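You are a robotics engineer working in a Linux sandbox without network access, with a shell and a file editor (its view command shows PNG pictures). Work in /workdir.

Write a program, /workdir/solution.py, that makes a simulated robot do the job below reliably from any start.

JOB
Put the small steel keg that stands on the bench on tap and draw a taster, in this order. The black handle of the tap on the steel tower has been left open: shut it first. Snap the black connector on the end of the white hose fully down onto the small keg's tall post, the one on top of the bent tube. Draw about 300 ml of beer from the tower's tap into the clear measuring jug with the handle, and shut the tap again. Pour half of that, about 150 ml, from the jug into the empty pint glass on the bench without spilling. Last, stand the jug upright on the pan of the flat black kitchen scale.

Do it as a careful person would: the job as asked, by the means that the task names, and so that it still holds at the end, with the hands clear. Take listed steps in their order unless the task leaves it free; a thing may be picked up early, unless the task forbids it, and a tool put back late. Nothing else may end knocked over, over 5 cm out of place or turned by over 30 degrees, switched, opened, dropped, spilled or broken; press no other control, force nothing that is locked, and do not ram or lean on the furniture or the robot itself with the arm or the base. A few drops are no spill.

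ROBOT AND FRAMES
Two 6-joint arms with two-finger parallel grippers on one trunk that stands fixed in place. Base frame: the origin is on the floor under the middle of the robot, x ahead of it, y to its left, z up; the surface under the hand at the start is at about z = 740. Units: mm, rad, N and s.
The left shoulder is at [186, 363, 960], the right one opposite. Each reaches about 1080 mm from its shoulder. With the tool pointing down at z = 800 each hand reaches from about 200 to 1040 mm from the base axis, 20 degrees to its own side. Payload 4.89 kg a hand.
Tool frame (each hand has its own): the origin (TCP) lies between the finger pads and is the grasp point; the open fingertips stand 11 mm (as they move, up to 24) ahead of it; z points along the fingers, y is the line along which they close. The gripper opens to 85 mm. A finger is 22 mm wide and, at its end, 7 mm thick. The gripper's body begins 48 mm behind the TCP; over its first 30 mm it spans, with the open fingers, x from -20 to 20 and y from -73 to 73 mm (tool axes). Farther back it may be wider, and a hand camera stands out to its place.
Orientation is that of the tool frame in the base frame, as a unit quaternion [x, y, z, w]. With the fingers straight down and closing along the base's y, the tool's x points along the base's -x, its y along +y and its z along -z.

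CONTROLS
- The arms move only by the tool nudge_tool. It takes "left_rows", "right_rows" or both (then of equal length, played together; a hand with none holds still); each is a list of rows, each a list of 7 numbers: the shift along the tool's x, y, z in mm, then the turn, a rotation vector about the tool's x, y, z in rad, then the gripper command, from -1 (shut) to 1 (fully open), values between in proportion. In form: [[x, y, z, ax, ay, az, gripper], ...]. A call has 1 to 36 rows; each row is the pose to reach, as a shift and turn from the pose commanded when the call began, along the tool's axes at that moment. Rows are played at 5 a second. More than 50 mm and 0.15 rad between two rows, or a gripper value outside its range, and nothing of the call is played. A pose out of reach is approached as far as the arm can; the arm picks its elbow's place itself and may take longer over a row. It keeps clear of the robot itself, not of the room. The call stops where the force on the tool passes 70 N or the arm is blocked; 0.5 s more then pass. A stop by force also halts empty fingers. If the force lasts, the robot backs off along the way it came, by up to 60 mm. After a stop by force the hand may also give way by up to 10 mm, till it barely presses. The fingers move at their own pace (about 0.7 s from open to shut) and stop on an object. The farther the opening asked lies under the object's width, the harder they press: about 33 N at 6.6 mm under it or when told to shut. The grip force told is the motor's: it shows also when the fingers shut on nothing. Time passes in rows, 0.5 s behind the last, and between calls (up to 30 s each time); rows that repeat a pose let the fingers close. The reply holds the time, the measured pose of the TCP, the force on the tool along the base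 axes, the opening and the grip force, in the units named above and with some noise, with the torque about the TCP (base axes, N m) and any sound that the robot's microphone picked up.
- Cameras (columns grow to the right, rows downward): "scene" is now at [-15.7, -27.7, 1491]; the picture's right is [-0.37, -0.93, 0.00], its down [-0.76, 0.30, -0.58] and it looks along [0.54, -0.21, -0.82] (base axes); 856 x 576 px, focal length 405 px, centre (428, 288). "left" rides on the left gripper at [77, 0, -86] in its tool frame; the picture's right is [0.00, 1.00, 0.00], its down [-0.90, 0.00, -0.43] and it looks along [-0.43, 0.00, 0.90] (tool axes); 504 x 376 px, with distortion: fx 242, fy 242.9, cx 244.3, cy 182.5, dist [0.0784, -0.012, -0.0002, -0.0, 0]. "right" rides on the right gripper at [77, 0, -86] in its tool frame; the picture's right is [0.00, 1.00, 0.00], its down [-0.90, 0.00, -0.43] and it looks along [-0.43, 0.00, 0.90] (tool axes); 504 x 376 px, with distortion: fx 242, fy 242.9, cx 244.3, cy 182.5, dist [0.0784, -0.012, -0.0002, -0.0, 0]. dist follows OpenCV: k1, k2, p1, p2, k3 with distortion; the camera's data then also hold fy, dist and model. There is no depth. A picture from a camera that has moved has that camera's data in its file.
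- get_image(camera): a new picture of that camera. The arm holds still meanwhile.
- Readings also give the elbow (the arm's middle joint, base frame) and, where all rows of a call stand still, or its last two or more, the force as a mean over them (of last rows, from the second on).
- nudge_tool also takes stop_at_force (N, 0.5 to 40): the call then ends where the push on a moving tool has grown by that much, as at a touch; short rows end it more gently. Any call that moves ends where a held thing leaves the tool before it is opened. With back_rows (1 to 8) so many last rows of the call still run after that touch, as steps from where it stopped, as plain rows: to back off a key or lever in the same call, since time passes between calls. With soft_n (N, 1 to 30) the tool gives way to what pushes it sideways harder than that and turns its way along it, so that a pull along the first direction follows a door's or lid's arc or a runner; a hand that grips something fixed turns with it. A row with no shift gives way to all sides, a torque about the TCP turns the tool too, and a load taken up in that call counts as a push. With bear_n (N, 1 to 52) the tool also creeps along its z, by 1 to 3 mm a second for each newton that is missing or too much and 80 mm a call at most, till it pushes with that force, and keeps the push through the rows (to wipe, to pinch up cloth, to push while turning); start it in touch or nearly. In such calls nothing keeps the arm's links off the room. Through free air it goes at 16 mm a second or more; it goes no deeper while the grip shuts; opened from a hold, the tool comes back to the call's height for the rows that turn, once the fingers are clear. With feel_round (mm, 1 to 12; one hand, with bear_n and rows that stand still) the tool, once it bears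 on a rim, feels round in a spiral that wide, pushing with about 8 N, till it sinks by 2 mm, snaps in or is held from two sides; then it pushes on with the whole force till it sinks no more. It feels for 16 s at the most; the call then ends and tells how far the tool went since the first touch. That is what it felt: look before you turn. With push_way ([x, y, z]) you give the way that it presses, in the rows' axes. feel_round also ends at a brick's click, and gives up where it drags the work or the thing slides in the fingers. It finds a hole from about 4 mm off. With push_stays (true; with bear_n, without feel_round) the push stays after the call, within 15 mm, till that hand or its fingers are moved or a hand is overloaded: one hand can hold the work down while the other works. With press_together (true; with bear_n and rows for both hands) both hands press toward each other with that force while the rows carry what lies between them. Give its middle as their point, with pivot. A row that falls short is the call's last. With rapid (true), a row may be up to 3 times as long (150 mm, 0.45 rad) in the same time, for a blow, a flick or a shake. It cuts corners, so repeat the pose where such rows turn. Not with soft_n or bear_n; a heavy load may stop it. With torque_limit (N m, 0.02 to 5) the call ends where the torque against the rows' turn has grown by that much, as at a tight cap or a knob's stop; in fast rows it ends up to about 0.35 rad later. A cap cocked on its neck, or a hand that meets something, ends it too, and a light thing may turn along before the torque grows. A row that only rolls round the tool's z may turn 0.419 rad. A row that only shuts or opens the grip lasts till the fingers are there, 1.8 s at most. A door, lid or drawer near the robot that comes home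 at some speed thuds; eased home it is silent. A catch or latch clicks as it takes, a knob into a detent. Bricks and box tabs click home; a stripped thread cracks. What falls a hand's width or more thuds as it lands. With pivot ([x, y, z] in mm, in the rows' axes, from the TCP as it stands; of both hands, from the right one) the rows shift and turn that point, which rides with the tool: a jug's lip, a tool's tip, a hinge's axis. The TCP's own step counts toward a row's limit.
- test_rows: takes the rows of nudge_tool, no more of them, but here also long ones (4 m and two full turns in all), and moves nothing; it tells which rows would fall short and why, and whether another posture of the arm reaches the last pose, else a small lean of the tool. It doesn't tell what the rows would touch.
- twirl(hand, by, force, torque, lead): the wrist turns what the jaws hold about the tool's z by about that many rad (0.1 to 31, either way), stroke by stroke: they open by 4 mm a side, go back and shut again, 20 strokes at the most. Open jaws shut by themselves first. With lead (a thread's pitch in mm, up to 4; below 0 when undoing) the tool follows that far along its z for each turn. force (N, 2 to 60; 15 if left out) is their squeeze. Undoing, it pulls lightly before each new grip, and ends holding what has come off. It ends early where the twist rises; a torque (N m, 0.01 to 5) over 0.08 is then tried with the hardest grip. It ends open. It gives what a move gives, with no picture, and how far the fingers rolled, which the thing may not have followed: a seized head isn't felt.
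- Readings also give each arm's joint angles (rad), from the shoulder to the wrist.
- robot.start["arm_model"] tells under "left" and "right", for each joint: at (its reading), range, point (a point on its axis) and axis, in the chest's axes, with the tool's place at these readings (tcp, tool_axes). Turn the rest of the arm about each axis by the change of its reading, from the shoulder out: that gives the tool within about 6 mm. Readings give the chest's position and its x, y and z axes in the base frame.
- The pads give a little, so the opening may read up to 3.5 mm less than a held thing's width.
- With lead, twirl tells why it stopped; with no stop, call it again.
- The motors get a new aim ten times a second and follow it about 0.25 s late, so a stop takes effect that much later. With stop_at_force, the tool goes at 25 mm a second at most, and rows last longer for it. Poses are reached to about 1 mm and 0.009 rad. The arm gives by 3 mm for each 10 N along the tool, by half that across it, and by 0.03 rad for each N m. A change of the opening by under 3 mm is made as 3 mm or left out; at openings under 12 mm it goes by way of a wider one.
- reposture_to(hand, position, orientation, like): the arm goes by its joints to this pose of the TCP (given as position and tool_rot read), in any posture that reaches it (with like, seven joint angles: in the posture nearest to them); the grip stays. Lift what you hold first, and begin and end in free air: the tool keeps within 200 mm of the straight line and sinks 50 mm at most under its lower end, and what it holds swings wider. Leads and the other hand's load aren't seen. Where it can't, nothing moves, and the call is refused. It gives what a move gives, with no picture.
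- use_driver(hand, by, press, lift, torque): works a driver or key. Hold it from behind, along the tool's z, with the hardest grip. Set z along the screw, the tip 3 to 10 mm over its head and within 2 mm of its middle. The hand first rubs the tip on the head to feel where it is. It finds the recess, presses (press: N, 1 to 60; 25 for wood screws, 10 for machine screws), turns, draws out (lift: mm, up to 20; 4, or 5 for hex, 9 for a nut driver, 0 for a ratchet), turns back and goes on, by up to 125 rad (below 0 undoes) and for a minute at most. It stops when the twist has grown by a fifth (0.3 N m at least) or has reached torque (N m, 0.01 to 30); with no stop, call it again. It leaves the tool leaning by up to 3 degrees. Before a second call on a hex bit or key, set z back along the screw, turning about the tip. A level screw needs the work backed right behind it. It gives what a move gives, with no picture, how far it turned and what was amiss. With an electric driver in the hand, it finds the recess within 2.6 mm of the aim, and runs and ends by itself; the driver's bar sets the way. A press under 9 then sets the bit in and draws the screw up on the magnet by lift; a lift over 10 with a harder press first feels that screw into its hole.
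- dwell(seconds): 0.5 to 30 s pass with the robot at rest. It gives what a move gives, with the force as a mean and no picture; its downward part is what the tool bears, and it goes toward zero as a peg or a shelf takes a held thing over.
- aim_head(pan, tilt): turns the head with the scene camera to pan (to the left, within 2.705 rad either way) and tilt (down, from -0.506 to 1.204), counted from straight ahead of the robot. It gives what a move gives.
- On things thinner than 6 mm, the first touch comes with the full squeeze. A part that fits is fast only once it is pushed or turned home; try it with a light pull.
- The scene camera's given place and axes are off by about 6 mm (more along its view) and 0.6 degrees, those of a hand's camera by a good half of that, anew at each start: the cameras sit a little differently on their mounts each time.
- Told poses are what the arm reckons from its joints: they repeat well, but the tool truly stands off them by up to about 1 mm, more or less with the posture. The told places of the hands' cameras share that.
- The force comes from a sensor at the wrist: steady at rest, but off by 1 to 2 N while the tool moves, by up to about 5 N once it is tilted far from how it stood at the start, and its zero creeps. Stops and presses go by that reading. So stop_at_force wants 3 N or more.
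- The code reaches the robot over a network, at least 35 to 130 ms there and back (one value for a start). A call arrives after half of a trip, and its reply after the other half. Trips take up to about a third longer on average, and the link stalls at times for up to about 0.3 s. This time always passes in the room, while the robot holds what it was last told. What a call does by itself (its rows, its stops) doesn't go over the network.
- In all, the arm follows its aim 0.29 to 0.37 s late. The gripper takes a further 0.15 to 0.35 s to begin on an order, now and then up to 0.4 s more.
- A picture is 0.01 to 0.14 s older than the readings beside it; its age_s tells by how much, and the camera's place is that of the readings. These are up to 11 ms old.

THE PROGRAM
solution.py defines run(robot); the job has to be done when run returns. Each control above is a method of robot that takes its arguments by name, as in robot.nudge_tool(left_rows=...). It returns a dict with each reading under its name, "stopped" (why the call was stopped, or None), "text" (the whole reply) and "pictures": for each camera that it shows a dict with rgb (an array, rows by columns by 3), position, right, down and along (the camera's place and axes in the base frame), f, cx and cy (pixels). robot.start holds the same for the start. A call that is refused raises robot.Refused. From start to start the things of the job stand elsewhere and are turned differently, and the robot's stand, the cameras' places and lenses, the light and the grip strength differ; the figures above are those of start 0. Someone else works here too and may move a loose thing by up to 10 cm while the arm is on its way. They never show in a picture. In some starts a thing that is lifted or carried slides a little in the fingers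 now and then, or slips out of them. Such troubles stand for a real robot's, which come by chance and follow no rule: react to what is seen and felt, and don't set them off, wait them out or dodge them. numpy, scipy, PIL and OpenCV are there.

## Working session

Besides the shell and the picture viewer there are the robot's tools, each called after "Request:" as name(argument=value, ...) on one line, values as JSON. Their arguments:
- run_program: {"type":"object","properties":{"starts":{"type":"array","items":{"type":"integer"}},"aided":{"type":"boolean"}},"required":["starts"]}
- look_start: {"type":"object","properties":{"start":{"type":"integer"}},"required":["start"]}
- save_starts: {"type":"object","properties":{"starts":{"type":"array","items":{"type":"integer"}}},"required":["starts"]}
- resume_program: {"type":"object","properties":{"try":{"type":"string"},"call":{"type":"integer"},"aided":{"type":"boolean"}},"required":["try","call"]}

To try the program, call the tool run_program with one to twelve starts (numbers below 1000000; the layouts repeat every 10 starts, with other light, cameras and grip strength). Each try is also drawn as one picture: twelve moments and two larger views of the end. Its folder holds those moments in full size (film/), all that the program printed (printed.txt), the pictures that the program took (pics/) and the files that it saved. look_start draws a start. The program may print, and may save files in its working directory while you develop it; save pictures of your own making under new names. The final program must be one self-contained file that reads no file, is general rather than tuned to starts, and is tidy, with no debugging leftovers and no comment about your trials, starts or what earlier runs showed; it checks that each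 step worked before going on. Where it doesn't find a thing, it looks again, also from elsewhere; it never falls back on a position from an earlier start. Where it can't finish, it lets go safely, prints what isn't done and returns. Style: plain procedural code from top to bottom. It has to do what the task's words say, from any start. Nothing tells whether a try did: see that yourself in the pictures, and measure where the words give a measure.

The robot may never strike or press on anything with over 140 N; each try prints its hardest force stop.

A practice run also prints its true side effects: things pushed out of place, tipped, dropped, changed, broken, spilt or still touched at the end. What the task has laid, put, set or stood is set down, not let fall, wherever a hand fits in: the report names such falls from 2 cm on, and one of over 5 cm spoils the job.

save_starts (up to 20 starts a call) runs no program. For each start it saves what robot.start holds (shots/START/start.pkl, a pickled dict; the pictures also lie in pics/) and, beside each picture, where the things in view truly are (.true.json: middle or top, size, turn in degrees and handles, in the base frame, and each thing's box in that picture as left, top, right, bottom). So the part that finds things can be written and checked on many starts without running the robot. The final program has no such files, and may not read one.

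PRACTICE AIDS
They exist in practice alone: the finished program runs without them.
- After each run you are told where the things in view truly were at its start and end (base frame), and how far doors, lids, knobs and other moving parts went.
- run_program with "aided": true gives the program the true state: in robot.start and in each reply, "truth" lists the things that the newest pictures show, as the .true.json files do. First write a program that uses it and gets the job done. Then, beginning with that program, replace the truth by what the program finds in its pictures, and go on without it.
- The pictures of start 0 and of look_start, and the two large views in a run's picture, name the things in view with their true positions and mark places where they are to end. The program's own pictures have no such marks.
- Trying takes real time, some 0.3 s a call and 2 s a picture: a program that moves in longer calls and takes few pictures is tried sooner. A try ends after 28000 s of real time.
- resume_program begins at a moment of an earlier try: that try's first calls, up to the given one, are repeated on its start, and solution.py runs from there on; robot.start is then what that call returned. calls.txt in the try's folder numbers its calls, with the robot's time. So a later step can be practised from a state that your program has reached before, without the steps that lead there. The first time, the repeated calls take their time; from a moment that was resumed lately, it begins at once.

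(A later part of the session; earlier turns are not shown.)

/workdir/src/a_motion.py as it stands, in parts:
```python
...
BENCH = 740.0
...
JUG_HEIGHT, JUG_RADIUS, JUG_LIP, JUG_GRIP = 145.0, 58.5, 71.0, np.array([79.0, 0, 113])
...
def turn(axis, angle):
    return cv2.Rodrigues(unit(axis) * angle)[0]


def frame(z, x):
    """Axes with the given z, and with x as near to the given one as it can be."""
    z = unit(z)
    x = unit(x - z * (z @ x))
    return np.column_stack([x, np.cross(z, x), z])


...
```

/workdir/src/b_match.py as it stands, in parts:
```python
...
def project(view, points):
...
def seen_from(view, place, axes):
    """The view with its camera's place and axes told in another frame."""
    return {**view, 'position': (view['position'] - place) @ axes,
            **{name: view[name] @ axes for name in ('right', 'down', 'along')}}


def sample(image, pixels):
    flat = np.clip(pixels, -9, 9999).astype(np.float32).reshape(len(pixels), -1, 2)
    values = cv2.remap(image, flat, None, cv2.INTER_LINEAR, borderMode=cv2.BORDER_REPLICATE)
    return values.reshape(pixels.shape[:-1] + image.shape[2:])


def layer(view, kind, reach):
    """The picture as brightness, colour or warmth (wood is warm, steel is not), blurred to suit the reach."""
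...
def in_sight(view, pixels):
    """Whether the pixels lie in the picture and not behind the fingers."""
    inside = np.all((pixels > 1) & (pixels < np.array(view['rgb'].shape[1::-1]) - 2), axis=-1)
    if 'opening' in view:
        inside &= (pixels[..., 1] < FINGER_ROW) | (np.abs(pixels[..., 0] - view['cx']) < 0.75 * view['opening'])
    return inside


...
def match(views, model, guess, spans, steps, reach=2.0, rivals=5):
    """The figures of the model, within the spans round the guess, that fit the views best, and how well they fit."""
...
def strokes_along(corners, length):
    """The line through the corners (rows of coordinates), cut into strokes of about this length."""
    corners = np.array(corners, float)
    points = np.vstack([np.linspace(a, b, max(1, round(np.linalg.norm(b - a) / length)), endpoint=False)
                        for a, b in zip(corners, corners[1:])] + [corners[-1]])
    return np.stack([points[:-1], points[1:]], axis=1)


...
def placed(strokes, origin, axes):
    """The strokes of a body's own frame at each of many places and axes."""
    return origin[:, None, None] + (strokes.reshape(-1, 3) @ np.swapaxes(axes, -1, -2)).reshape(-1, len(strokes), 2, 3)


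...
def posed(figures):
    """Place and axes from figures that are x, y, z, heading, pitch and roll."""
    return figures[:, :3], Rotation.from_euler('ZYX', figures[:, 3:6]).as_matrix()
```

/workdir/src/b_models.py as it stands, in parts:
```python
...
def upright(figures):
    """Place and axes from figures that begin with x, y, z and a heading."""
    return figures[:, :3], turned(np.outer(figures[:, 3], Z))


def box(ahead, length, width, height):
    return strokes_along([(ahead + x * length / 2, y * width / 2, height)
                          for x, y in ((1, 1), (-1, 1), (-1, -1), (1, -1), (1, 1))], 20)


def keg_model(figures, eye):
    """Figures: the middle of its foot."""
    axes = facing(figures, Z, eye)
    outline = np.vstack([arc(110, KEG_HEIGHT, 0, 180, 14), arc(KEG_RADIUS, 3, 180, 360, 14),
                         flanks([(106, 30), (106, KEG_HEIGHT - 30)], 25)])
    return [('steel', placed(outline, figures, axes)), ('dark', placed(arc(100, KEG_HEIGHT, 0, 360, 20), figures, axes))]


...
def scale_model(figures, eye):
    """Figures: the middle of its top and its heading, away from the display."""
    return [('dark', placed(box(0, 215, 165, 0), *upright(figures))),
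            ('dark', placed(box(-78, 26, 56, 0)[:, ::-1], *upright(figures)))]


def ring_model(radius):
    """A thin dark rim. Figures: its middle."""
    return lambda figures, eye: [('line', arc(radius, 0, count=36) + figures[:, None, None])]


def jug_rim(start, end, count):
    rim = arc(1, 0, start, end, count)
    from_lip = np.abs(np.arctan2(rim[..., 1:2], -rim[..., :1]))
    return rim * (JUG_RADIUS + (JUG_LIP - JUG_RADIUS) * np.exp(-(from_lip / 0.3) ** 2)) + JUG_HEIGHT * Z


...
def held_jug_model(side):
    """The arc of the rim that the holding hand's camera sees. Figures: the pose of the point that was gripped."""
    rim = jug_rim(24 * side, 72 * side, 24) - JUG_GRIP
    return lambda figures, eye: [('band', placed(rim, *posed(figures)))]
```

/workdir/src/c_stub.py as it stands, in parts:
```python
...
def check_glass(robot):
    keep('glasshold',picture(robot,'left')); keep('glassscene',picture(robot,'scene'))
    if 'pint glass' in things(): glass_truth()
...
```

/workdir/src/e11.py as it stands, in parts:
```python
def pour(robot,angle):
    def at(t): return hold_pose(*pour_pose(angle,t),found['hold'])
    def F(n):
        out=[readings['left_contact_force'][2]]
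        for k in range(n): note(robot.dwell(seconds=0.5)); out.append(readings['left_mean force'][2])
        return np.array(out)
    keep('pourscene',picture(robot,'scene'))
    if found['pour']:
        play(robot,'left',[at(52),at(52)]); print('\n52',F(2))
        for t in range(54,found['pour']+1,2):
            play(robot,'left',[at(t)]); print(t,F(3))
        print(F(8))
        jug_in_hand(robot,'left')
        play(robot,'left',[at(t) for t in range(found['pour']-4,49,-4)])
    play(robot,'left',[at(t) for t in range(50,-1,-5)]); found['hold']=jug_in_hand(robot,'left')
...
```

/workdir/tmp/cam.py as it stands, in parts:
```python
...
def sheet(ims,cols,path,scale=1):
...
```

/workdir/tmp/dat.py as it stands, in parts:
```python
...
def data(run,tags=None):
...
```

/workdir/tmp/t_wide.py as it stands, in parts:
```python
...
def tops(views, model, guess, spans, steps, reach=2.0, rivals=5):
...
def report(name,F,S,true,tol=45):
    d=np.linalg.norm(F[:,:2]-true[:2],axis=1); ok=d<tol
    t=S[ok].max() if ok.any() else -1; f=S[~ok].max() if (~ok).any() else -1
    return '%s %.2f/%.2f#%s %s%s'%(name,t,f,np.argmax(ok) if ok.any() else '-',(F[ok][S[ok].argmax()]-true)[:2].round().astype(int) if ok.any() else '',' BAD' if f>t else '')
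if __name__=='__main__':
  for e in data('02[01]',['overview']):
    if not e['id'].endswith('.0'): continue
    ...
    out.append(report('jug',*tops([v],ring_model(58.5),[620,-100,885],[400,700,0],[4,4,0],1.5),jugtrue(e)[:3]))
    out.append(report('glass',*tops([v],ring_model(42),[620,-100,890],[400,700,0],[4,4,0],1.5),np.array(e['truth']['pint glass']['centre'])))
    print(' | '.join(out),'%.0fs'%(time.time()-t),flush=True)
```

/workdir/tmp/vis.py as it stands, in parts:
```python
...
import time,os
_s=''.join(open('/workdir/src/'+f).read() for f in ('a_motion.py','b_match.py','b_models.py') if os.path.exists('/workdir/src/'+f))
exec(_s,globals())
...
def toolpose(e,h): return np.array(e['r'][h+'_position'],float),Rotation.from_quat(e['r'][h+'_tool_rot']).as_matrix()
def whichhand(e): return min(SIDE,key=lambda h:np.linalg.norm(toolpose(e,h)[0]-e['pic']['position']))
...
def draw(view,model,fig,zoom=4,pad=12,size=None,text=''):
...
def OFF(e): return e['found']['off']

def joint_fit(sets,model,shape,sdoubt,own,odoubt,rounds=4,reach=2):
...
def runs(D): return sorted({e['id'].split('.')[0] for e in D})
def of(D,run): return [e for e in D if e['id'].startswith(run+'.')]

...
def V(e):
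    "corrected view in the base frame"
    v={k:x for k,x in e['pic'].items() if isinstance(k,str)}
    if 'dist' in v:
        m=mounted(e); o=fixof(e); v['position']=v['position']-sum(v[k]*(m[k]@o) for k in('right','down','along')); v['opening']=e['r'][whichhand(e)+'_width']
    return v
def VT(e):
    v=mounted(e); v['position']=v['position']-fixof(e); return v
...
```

View /workdir/tmp/v.png

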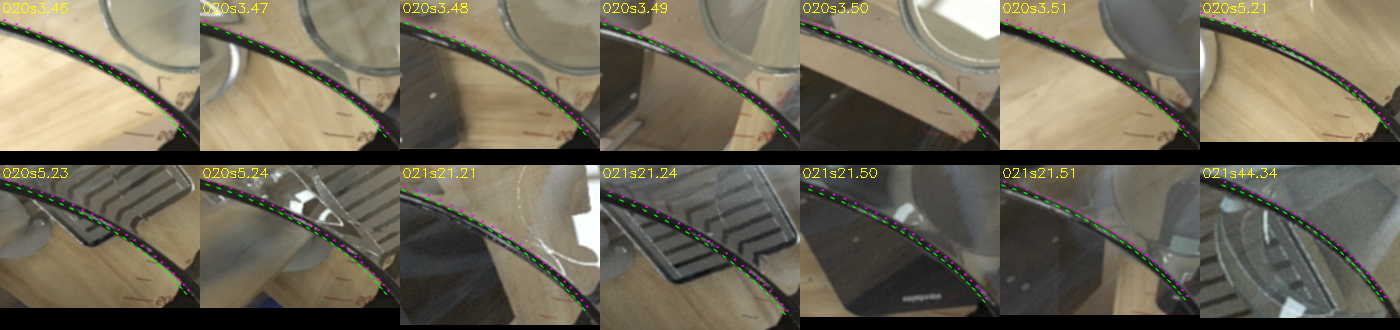

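```bash
cd /workdir/tmp; cat > t_held.py <<'E'
from t_wide import *
A=data('02[01]',['jughand']); 
for x0 in (0,1.5,3):
 ims=[]; E=[]
 for run in runs(A):
  out=[]
  for e in of(A,run):
    side=e['found']['side']; G=frame(-Z,side*Y); v=seen_from(VT(e),np.zeros(3),G.T); h=whichhand(e); p,R=toolpose(e,h); t=e['truth'].get('measuring jug')
    if t is None: continue
    c=G@R.T@(np.array(t['centre'])-p)
    m=held_jug_model(side); g,s=match([v],m,[x0,0,-15,0,-0.02,0],[0,0,27,0,0.06,0],[0.3,0.3,1,0,0.02,0],3.5)
    pl,ax=posed(g[None]); est=pl[0]+ax[0]@([15.5,0,72.5]-JUG_GRIP); tilt=np.degrees(np.arccos((R@G.T@ax[0])[2,2]))
    out.append('%.0f,%.1f/%d(%.2f)'%(g[2],np.degrees(g[4]),t['tilt'],s)); E.append((*(est-c),tilt-t['tilt'],s))
    if s<0.4 or abs(E[-1][2])>7: ims.append(draw(v,m,g,size=200,text=e['id']))
  if x0==1.5: print(run,*out)
 E=np.array(E); print(x0,E.mean(0),E.std(0),E.min(0),E.max(0))
 if ims and x0==1.5: sheet(ims[:14],7,'v.png')
E
python3 t_held.py
```

```text
0 [-1.98  0.27 -2.48  0.17  0.75] [0.86 0.68 1.48 0.79 0.12] [ -4.05  -1.17 -11.89  -1.88   0.12] [1.4  4.81 0.03 1.84 0.9 ]
020s3 -4,0.2/1(0.77) -4,-0.3/2(0.73) -4,1.4/3(0.75) -4,0.6/3(0.75) -3,-1.4/1(0.78) -3,-1.3/1(0.78) -2,-3.6/2(0.74) -3,-2.3/1(0.85) -3,-2.3/1(0.83) -3,-2.1/49(0.76) -2,-3.1/74(0.70) -3,-2.6/0(0.87) -3,-2.8/0(0.88) -2,1.1/1(0.64) -2,1.9/1(0.62) -2,1.0/0(0.46) -2,3.1/1(0.44) -2,1.4/2(0.74) -2,1.3/3(0.62)
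020s5 -4,1.3/1(0.67) -3,1.1/2(0.69) -3,1.1/3(0.58) -3,0.9/3(0.58) -2,-1.6/2(0.68) -2,-1.6/2(0.67) -1,-3.1/2(0.61) -2,-1.3/1(0.81) -2,-1.7/49(0.62) -2,-1.9/73(0.69) -2,-1.7/0(0.85) -2,-2.3/0(0.80) -1,-1.0/1(0.81) -1,-1.2/1(0.80) -1,-1.3/1(0.78) -1,-1.5/1(0.79)
021s10 -2,0.2/1(0.73) -2,-0.3/1(0.74) -2,-0.0/1(0.45) -2,-0.1/1(0.67) -2,-0.6/1(0.70) -2,-0.9/2(0.71) -2,-1.5/2(0.77) -2,-3.8/2(0.75) -2,-1.8/1(0.83) -2,-2.0/1(0.81) -2,-2.2/50(0.77) -2,-2.5/0(0.77) -2,-2.5/0(0.78) -2,-2.3/2(0.79) -3,-2.2/2(0.73) -2,-2.4/2(0.71) -2,-3.4/2(0.65) -3,0.5/2(0.45) -2,-2.8/1(0.71) -3,-2.3/1(0.80)
021s21 -3,2.8/1(0.37) -3,-0.4/1(0.73) -3,1.5/2(0.77) -3,1.1/2(0.72) -3,1.0/3(0.68) -2,-0.8/2(0.73) -2,-1.3/2(0.72) -2,-1.1/1(0.71) -2,-1.5/0(0.75) -2,-2.0/49(0.80) -2,-1.7/63(0.80) -2,-1.4/0(0.71) -2,-2.3/1(0.84) -3,-1.7/1(0.79) -3,-1.6/1(0.73) -3,-1.6/2(0.72) -3,-1.8/2(0.14) -3,-4.0/2(0.30) -2,-3.3/1(0.41) -3,-1.7/1(0.78)
021s32 -1,-0.6/1(0.66) -1,-1.2/1(0.74) -1,-1.5/1(0.68) -1,-1.2/1(0.70) -2,-2.1/2(0.73) -2,-2.2/2(0.75) -2,-2.0/0(0.73) -2,-3.4/0(0.74) -2,-2.4/49(0.82) -2,-2.9/0(0.76) -2,-3.1/0(0.80)
021s44 -3,-2.1/2(0.86) -3,-2.0/1(0.73) -3,-1.4/1(0.78) -2,-1.9/1(0.75) -2,-1.4/1(0.77) -3,-1.6/2(0.77) -29,-2.0/1(0.84) -34,-5.4/4(0.84) -3,-2.3/2(0.83) -3,-2.3/0(0.83) -3,-2.8/49(0.83) -4,-3.0/0(0.73) -3,-1.6/1(0.76) -2,-1.7/2(0.64) -1,-2.0/1(0.70) -1,-2.2/1(0.61) -1,-2.2/1(0.72) -3,-2.3/1(0.67)
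021s56 -2,-0.9/1(0.85) -2,-2.2/1(0.36) -1,-2.8/1(0.77) -2,-2.3/1(0.78) -2,-1.3/1(0.77) -2,-1.5/1(0.77) -2,-1.5/2(0.78) -2,-1.1/1(0.79) -2,-1.8/0(0.80) -2,-1.4/0(0.78) -2,-1.3/49(0.82) -2,-1.0/62(0.86) -2,-1.8/0(0.77) -4,-3.0/1(0.86)
021s67 -1,-1.7/1(0.74) -1,-0.6/1(0.79) -1,-0.9/1(0.69) -1,-0.8/1(0.75) -3,-2.4/2(0.77) -3,-2.5/2(0.76) -3,-2.2/2(0.79) -3,-1.9/0(0.73) -3,-2.9/49(0.86) -3,-2.8/66(0.87) -3,-1.9/0(0.78) -4,-2.0/0(0.78) -3,-0.9/2(0.77) -3,-0.8/1(0.70) -3,-0.9/0(0.72)
021s78 -3,1.9/1(0.70) -3,0.7/3(0.74) -4,2.3/4(0.38) -4,2.2/4(0.49) -3,-1.7/2(0.71) -3,-1.8/1(0.71) -3,-1.2/1(0.72) -3,-2.9/1(0.44) -3,-2.3/49(0.73) -3,-1.5/0(0.50) -3,-2.7/0(0.73) -2,-2.9/2(0.81) -2,-2.0/1(0.70) -2,-2.4/0(0.79)
021s89 -2,0.8/1(0.45) -2,-2.0/1(0.72) -2,-0.8/1(0.67) -2,-0.5/1(0.67) -1,-0.5/1(0.63) -1,-0.4/1(0.68) -1,-0.4/1(0.69) -1,-0.1/1(0.70) -1,-1.0/49(0.77) -1,-0.1/1(0.70) -10,-5.9/3(0.90) -21,-2.3/2(0.89) -21,-2.4/0(0.90) -3,-2.3/2(0.82) -2,-2.5/2(0.80) -3,-2.1/2(0.79) -2,-2.5/1(0.84) -4,-4.2/1(0.86) -4,-3.9/1(0.74)
1.5 [ 0.05  0.29 -1.97  0.36  0.72] [0.85 0.7  1.4  0.71 0.12] [ -1.93  -1.2  -10.27  -1.62   0.14] [3.04 4.62 1.31 2.34 0.9 ]
3 [ 2.1   0.31 -1.46  0.79  0.7 ] [0.87 0.71 1.36 1.05 0.12] [-0.23 -1.11 -8.95 -1.41  0.11] [4.85 4.79 1.65 3.75 0.9 ]
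```

```bash
cd /workdir/src; python3 - <<'E'
s=open('b_models.py').read()
s=s.replace("+ JUG_HEIGHT * Z\n","+ (JUG_HEIGHT - 1.5) * Z\n")
open('b_models.py','w').write(s)
E
cd ../tmp; cat > t.py <<'E'
from t_wide import *
A=data('02[01]',['overview','glass','glassscene','pourscene']); ims=[]
m=ring_model(39.7)
for run in runs(A):
    D=of(A,run); out=[run]; G=[e for e in D if e['tag']=='glass'][0]; true=np.array(G['truth']['pint glass']['centre'][:2]+[888.5])
    F,S=tops([V(G)],m,true+[20,30,0],[120,120,0],[3,3,0],2.5); out.append(report('close',F,S,true,8))
    for e in [D[0]]+[e for e in D if e['tag'].endswith('scene')]:
        v=V(e); F,S=tops([v],m,true,[120,120,0],[2.5,2.5,0],1.3); out.append(report(e['tag'][:5],F,S,true,30))
        if e['tag']!='overview': ims.append(draw(v,m,F[S.argmax()],size=150,pad=25))
    print(' | '.join(out))
sheet(ims,10,'v.png')
E
python3 t.py
```

```text
020s3 | close 0.78/0.00#0 [-1  0] | overv 0.48/0.11#0 [-15   5] | glass 0.39/0.05#0 [-15   5] | pours 0.39/0.12#0 [-16   5]
020s5 | close 0.80/0.08#0 [-1  0] | overv 0.33/0.03#0 [-2 -1] | glass 0.30/-0.00#0 [-2 -1] | pours 0.02/0.11#2 [ 0 -2] BAD
021s10 | close 0.83/0.08#0 [-2  0] | overv 0.20/0.00#0 [17  1] | glass 0.19/0.01#0 [17  1] | pours 0.18/0.00#0 [17  1]
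021s21 | close 0.81/0.03#0 [-1  0] | overv 0.19/0.06#1 [2 3] | glass 0.13/0.01#2 [2 3] | pours 0.03/0.01#0 [11 18]
021s32 | close 0.80/0.00#0 [0 0] | overv 0.29/0.09#0 [14 -8] | glass 0.30/0.15#0 [13 -7] | pours 0.25/0.10#0 [14 -8]
021s44 | close 0.77/0.02#0 [-2  1] | overv 0.68/0.07#0 [-16 -13] | glass 0.69/0.07#0 [-16 -14] | pours 0.69/0.01#0 [-16 -13]
021s56 | close 0.78/0.05#0 [-2 -1] | overv 0.16/-0.01#0 [ 5 12] | glass 0.16/0.06#0 [ 5 12] | pours 0.18/0.03#0 [ 5 12]
021s67 | close 0.65/0.06#0 [-1  1] | overv 0.33/0.05#0 [7 4] | glass 0.28/0.11#0 [8 2] | pours 0.24/0.05#0 [8 2]
021s78 | close 0.77/0.04#0 [-1  0] | overv 0.67/0.21#0 [ -4 -10] | glass 0.69/0.20#0 [ -4 -10] | pours 0.69/0.14#0 [ -4 -10]
021s89 | close 0.82/0.04#0 [-1  0] | overv 0.63/0.01#0 [  1 -18] | glass 0.53/0.06#0 [  1 -18] | pours 0.60/0.10#0 [  1 -18]
```

View /workdir/tmp/v.png

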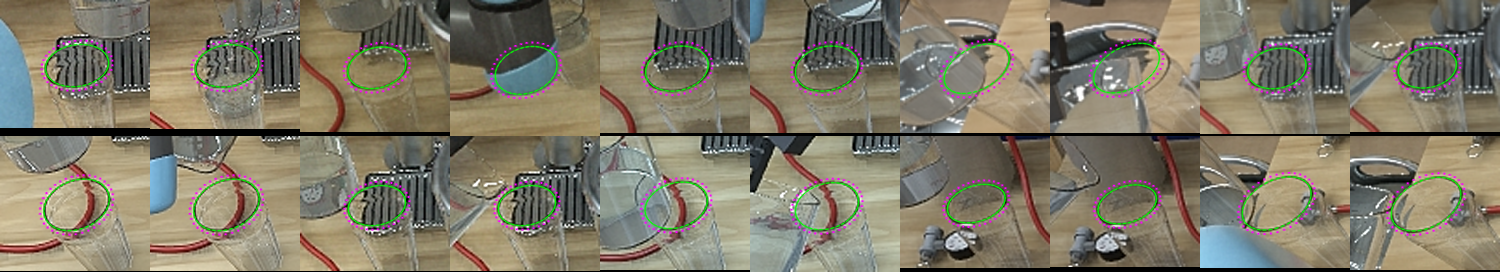

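```bash
cd /workdir; tail -5 runs/021_start32/printed.txt | cut -c1-400; tail -3 runs/021_start32/calls.txt | cut -c1-400; grep -rh "other arm" runs/021_start32 --include=*.txt --include=*.json | cut -c1-500 | head -3; cat runs/022_start100/pics/$(ls runs/022_start100/pics | grep json | grep -v true | sed -n 8p); cd tmp; cat > t.py <<'E'
from t_wide import *
A=data('02[01]',['jughand','display']); ims=[]
def sc(figures,eye): return [('black',scale_model(figures,eye)[0][1]),scale_model(figures,eye)[1]]
for run in runs(A):
    D=of(A,run); 
    if D[-1]['tag']!='display': continue
    e=D[-2]; o=OFF(e); true=np.array([*(o+[340,-470,758]),0]); v=V(e); out=[run]
    for m in(scale_model,sc):
        F,S=tops([v],m,true,[110,110,0,0.5],[4,4,0,0.05],4); out.append(report('s',F,S,true,10))
    ims.append(draw(v,sc,F[S.argmax()],size=300,text=run))
    print(*out)
sheet(ims,4,'v.png')
E
python3 t.py
```

```text
rested [275. 100. 740.] 110
here 20 20 onward 40 40
FAILED there is no way to the jug
 253.1 p [330.2, 429.5, 1329.3] F [-0.5, 0.0, 0.3] w 72.4  ['right hand out of reach, approached as far as the arm can: row 6 (row 6: the arm would meet the other arm; short by 8.0 mm and 0.0 rad)']
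 253.1 p [234.7, 195.5, 939.6] F [0.3, -0.1, 0.2] w 74.0  ['right hand out of reach, approached as far as the arm can: row 6 (row 6: the arm would meet the other arm; short by 8.0 mm and 0.0 rad)']
142 246.3 s get_image
143 251.2 s nudge_tool
144 253.1 s nudge_tool
 253.1 p [330.2, 429.5, 1329.3] F [-0.5, 0.0, 0.3] w 72.4  ['right hand out of reach, approached as far as the arm can: row 6 (row 6: the arm would meet the other arm; short by 8.0 mm and 0.0 rad)']
 253.1 p [234.7, 195.5, 939.6] F [0.3, -0.1, 0.2] w 74.0  ['right hand out of reach, approached as far as the arm can: row 6 (row 6: the arm would meet the other arm; short by 8.0 mm and 0.0 rad)']
{"position": [378.7, 428.0, 1414.9], "right": [-0.0009, 1.0, 0.0012], "down": [0.6994, -0.0003, 0.7148], "along": [0.7148, 0.0015, -0.6994], "f": 242.0, "cx": 244.3, "cy": 182.5, "fy": 242.9, "dist": [0.0784, -0.012, -0.0002, -0.0, 0], "model": "radial", "age_s": 0.119}020s3 s 0.39/0.31#0 [ 0 -4] s 0.34/0.24#0 [ 0 -4]
020s5 s 0.46/0.36#0 [-9  2] s 0.40/0.39#0 [-9  0]
021s10 s -1.00/0.30#-  BAD s 0.27/0.25#1 [ 0 -6]
021s21 s 0.31/0.33#3 [ 0 -7] BAD s 0.27/0.28#0 [-1 -7] BAD
021s44 s 0.44/0.44#0 [-10  -1] BAD s 0.35/0.24#0 [-10  -1]
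021s67 s 0.52/0.36#0 [-7 -3] s 0.40/0.28#0 [-7 -3]
021s78 s 0.48/0.31#0 [-8  2] s 0.47/0.33#0 [-8  1]
021s89 s 0.41/0.35#0 [-8 -1] s 0.35/0.28#0 [-8 -3]
```

View /workdir/tmp/v.png

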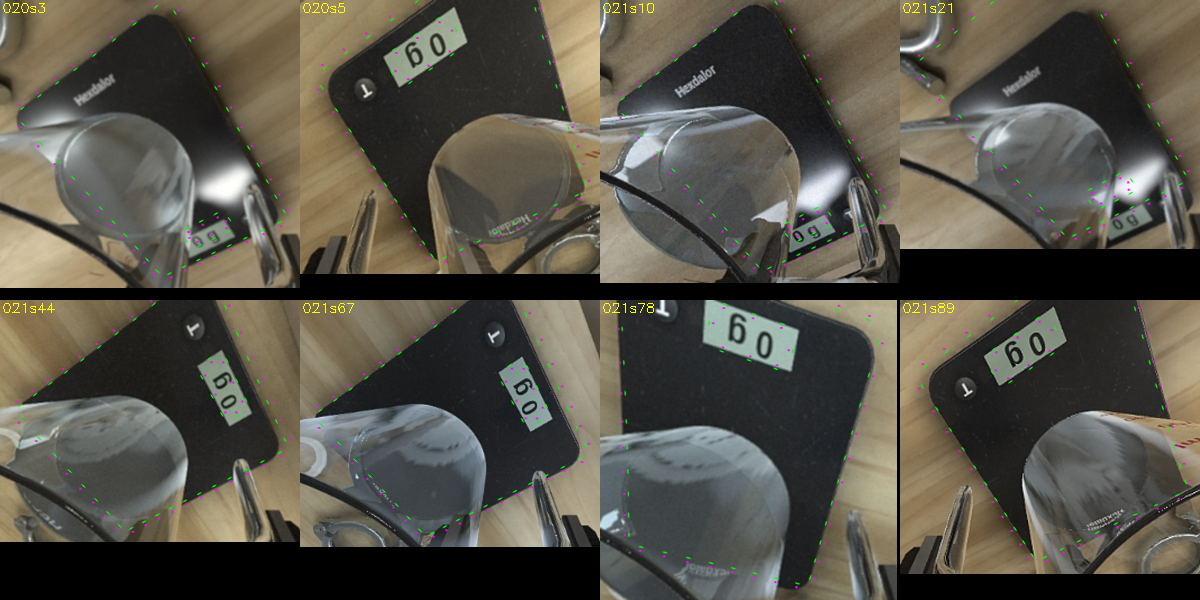

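```bash
cd /workdir/tmp; cat > t.py <<'E'
from t_wide import *
A=data('02[01]',['scale']); sets=[];own=[];T=[]
def unitbox(cut):
    pts=[]
    for k in range(4):
        R=turn(Z,k*np.pi/2); pts.append(strokes_along([R@[1,-cut,0],R@[1,cut,0]],0.25))
    return np.vstack(pts)
def sm(f,eye):
    o,ax=upright(f[:,6:]); U=unitbox(0.78); one=np.ones(len(f))
    return [('dark',placed(U,o,ax*np.column_stack([f[:,0],f[:,1],one])[:,None])),('dark',placed(U[:,::-1],o+ax[...,0]*f[:,2:3]+ax[...,1]*f[:,3:4],ax*np.column_stack([f[:,4],f[:,5],one])[:,None]))]
for e in A:
    o=OFF(e); true=np.array([*(o+[340,-470,758]),0]); sets.append([V(e)]); own.append(true); T.append(true)
sh,ow=joint_fit(sets,sm,[105,81,-76,0,14,28],[3]*6,own,[2,2,0,0.02],rounds=4,reach=2.5); print(sh,(ow-T).mean(0),(ow-T).std(0))
sheet([draw(sets[k][0],sm,np.hstack([sh,ow[k]]),size=350) for k in(0,3,5)],3,'v.png')
E
python3 t.py
```

```text
[109.37  84.16 -71.69   0.27  16.36  30.36] [-1.34 -0.7   0.    0.  ] [0.91 1.02 0.   0.  ]
```

View /workdir/tmp/v.png

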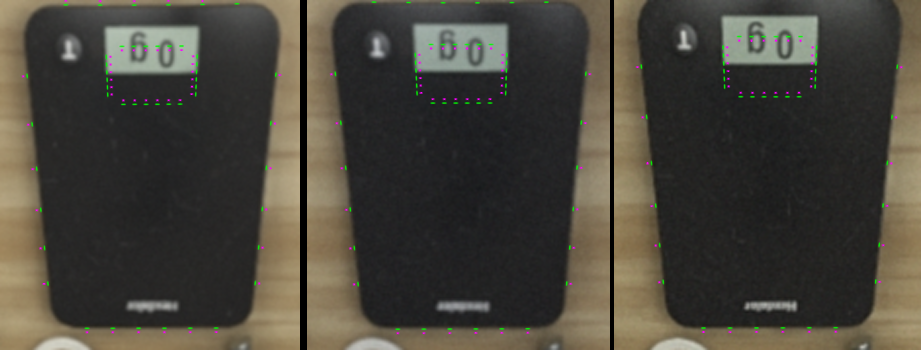

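```bash
cd /workdir/tmp; sed -i 's/\[105,81,-76,0,14,28\]/[109,84,-86,0,13,30]/' t.py; python3 t.py; cd ../src; python3 - <<'E'
s=open('b_models.py').read()
old=s[s.index("def box("):s.index("def keg_model")]
new='''def box(ahead, length, width, height):
    """The sides of a level rectangle, without its corners."""
    sides = [strokes_along([turn(Z, k * np.pi / 2) @ [0.5, y, 0] for y in (-0.4, 0.4)], 0.11) for k in range(4)]
    return np.vstack(sides) * [length, width, 0] + [ahead, 0, height]


'''
s=s.replace(old,new)
old=s[s.index("    return [('dark', placed(box(0, 215"):s.index("def ring_model")]
new='''    return [('black', placed(box(0, 219, 168, 0), *upright(figures))),
            ('dark', placed(box(-85, 26, 60, 0)[::2, ::-1], *upright(figures)))]


'''
s=s.replace(old,new)
open('b_models.py','w').write(s)
E
cd ../tmp; cat > t2.py <<'E'
from t_wide import *
A=data('02[01]',['jughand','display','scale'])
for run in runs(A):
    D=of(A,run); 
    if D[-1]['tag']!='display': continue
    e=D[-2]; o=OFF(e); true=np.array([*(o+[340,-470,758]),0]); v=V(e); out=[run]
    F,S=tops([v],scale_model,true,[110,110,0,0.5],[4,4,0,0.05],4); out.append(report('held',F,S,true,10))
    v=V([e for e in D if e['tag']=='scale'][0]); g,s=match([v],scale_model,true+[20,30,0,0.1],[120,120,0,3.1],[8,8,0,0.08],4); out.append('S%s %.2f'%((g-true).round(1),s))
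    v=V(D[-1]); g,s=match([v],scale_model,true+[20,30,0,0.1],[120,120,0,3.1],[8,8,0,0.08],4); out.append('with jug%s %.2f'%((g-true).round(1),s))
    print(*out)
E
python3 t2.py
```

```text
[109.4   84.16 -85.9    0.28  12.31  30.36] [-1.37 -0.7   0.    0.  ] [0.89 1.01 0.   0.  ]
020s3 held 0.53/0.30#0 [-3 -2] S[-2.8 -0.5  0.   0. ] 0.68 with jug[-1.8 -0.9  0.  -0. ] 0.67
020s5 held 0.54/0.25#0 [-2  1] S[-3.2 -1.2  0.   0. ] 0.67 with jug[-3.3 -0.8  0.   0. ] 0.63
021s10 held 0.52/0.32#0 [-2 -4] S[-0.4 -0.1  0.  -0. ] 0.67 with jug[-0.4 -0.6  0.  -0. ] 0.66
021s21 held 0.46/0.30#0 [-3 -2] S[-2.6  0.   0.  -0. ] 0.68 with jug[-1.9 -0.4  0.  -0. ] 0.65
021s44 held 0.58/-1.00#0 [-2  1] S[-3.2 -0.9  0.  -0. ] 0.68 with jug[-1.7 -0.3  0.  -0. ] 0.60
021s67 held 0.56/0.28#0 [ 0 -1] S[ 0.2 -2.3  0.   0. ] 0.67 with jug[-0.6 -1.1  0.   0. ] 0.57
021s78 held 0.59/0.34#0 [-1  0] S[-2.7  0.7  0.  -0. ] 0.65 with jug[-1.5 -0.5  0.  -0. ] 0.64
021s89 held 0.53/0.24#0 [-1 -1] S[-2.3 -2.5  0.   0. ] 0.68 with jug[-1.3 -1.3  0.   0. ] 0.63
```

```bash
cd /workdir/tmp; cat > t.py <<'E'
from t_wide import *
def bare_bench(views,around):
    grid=np.dstack([*np.meshgrid(np.arange(100,1100,5.),np.arange(-900,900,5.),indexing='ij'),np.full((200,360),BENCH)])
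    near=np.min([np.linalg.norm(grid-p,axis=2) for p in around],axis=0)<220
    wood=seen=0
    for view in views:
        px=project(view,grid); ins=in_sight(view,px); c=sample(layer(view,'any',1.5),px)
        if (ins&near).sum()<300: continue
        warm=ins&near&(c[...,1]>np.median(c[ins&near][:,1]))
        usual=np.median(c[warm],axis=0)
        wood=wood+(ins&(c[...,0]>0.55*usual[0])&(np.abs(c[...,1]-usual[1])<0.3*usual[1])&(np.abs(c[...,2]-usual[2])<0.15)); seen=seen+ins
    return wood>0.4*seen
A=data('022',['parkL','parkR','survey']); ims=[]
for run in runs(A):
    D=of(A,run); o=OFF(D[0]); m=bare_bench([V(e) for e in D],[o+[508,-45,740],o+[340,-470,740]])
    ok=cv2.erode(m.astype(np.uint8),cv2.getStructuringElement(cv2.MORPH_ELLIPSE,(23,23)))
    im=np.dstack([m*120+ok*135]*3).astype(np.uint8)
    cv2.rectangle(im,(int((-900+o[1]+900)/5),int((195+o[0]-100)/5)),(int((600+o[1]+900)/5),int((1005+o[0]-100)/5)),(255,0,0)); ims.append(im[::-1,::-1])
sheet(ims,4,'v.png')
E
python3 t.py
```

```text
(no output)
```

View /workdir/tmp/v.png

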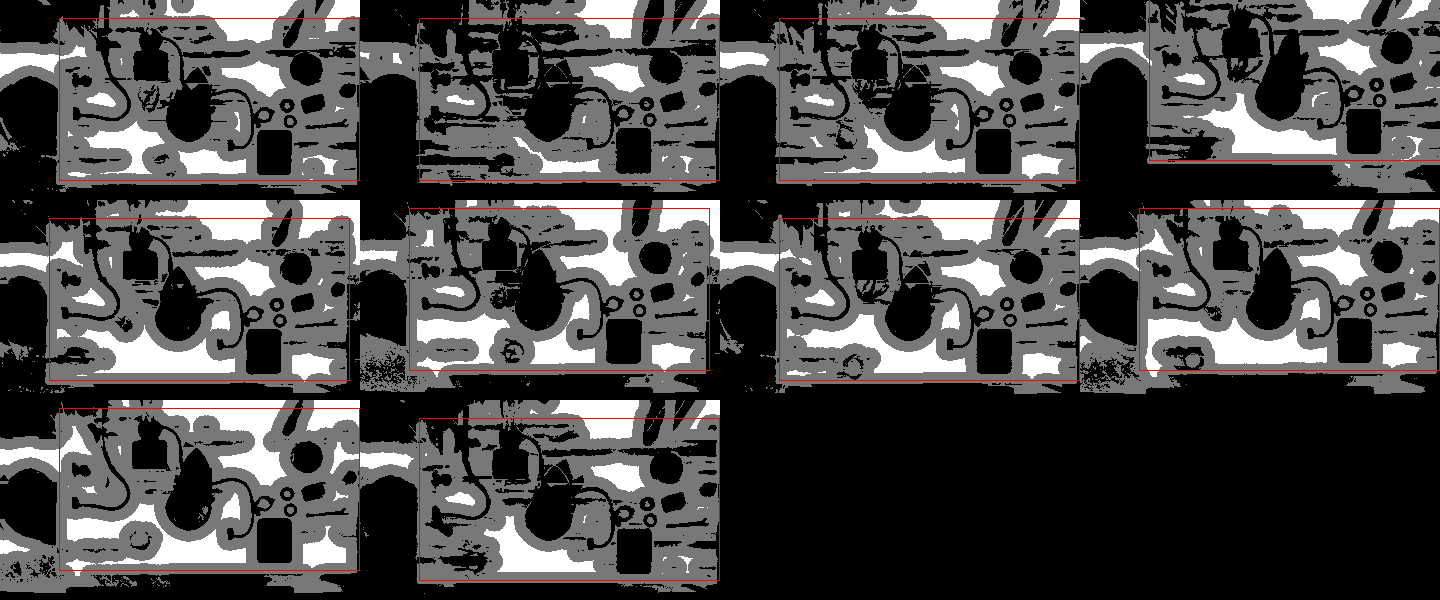

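```bash
cd /workdir/tmp; cat > t.py <<'E'
from t_wide import *
def bare_bench(views,around):
    low,high=np.min(around,axis=0)-[250,40,0],np.max(around,axis=0)+[0,60,0]
    grid=np.stack(np.meshgrid(np.arange(low[0],high[0],5),np.arange(low[1],high[1],5),[BENCH],indexing='ij'),axis=-1)[:,:,0]
    pixels=[project(v,grid) for v in views]
    seen=np.array([in_sight(v,p) for v,p in zip(views,pixels)]); colours=np.array([sample(layer(v,'any',1.5),p) for v,p in zip(views,pixels)])
    wood=0
    for c,ins in zip(colours,seen):
        if ins.sum()<300: continue
        light,warm,green=np.percentile(c[ins],60,axis=0)
        wood=wood+(ins&(c[...,0]>0.5*light)&(c[...,1]>0.5*warm)&(np.abs(c[...,2]-green)<0.25))
    return grid,wood>0.4*seen.sum(axis=0)
A=data('022',['parkL','parkR','survey']); ims=[]
for run in runs(A):
    D=of(A,run); o=OFF(D[0]); T={}
    for x in D: T.update(x['truth'])
    g,m=bare_bench([V(e) for e in D],[o+[508,-45,740],o+[340,-470,740],o+[820,150,0],T['pint glass']['centre'],T['measuring jug']['centre']])
    ok=cv2.erode(m.astype(np.uint8),cv2.getStructuringElement(cv2.MORPH_ELLIPSE,(23,23)),borderValue=0)
    im=np.dstack([m*120+ok*135]*3).astype(np.uint8)
    cv2.rectangle(im,(int((-900+o[1]-g[0,0,1])/5),int((195+o[0]-g[0,0,0])/5)),(int((600+o[1]-g[0,0,1])/5),int((1005+o[0]-g[0,0,0])/5)),(255,0,0)); ims.append(im[::-1,::-1])
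sheet(ims,5,'v.png',1.3)
E
python3 t.py
```

```text
(no output)
```

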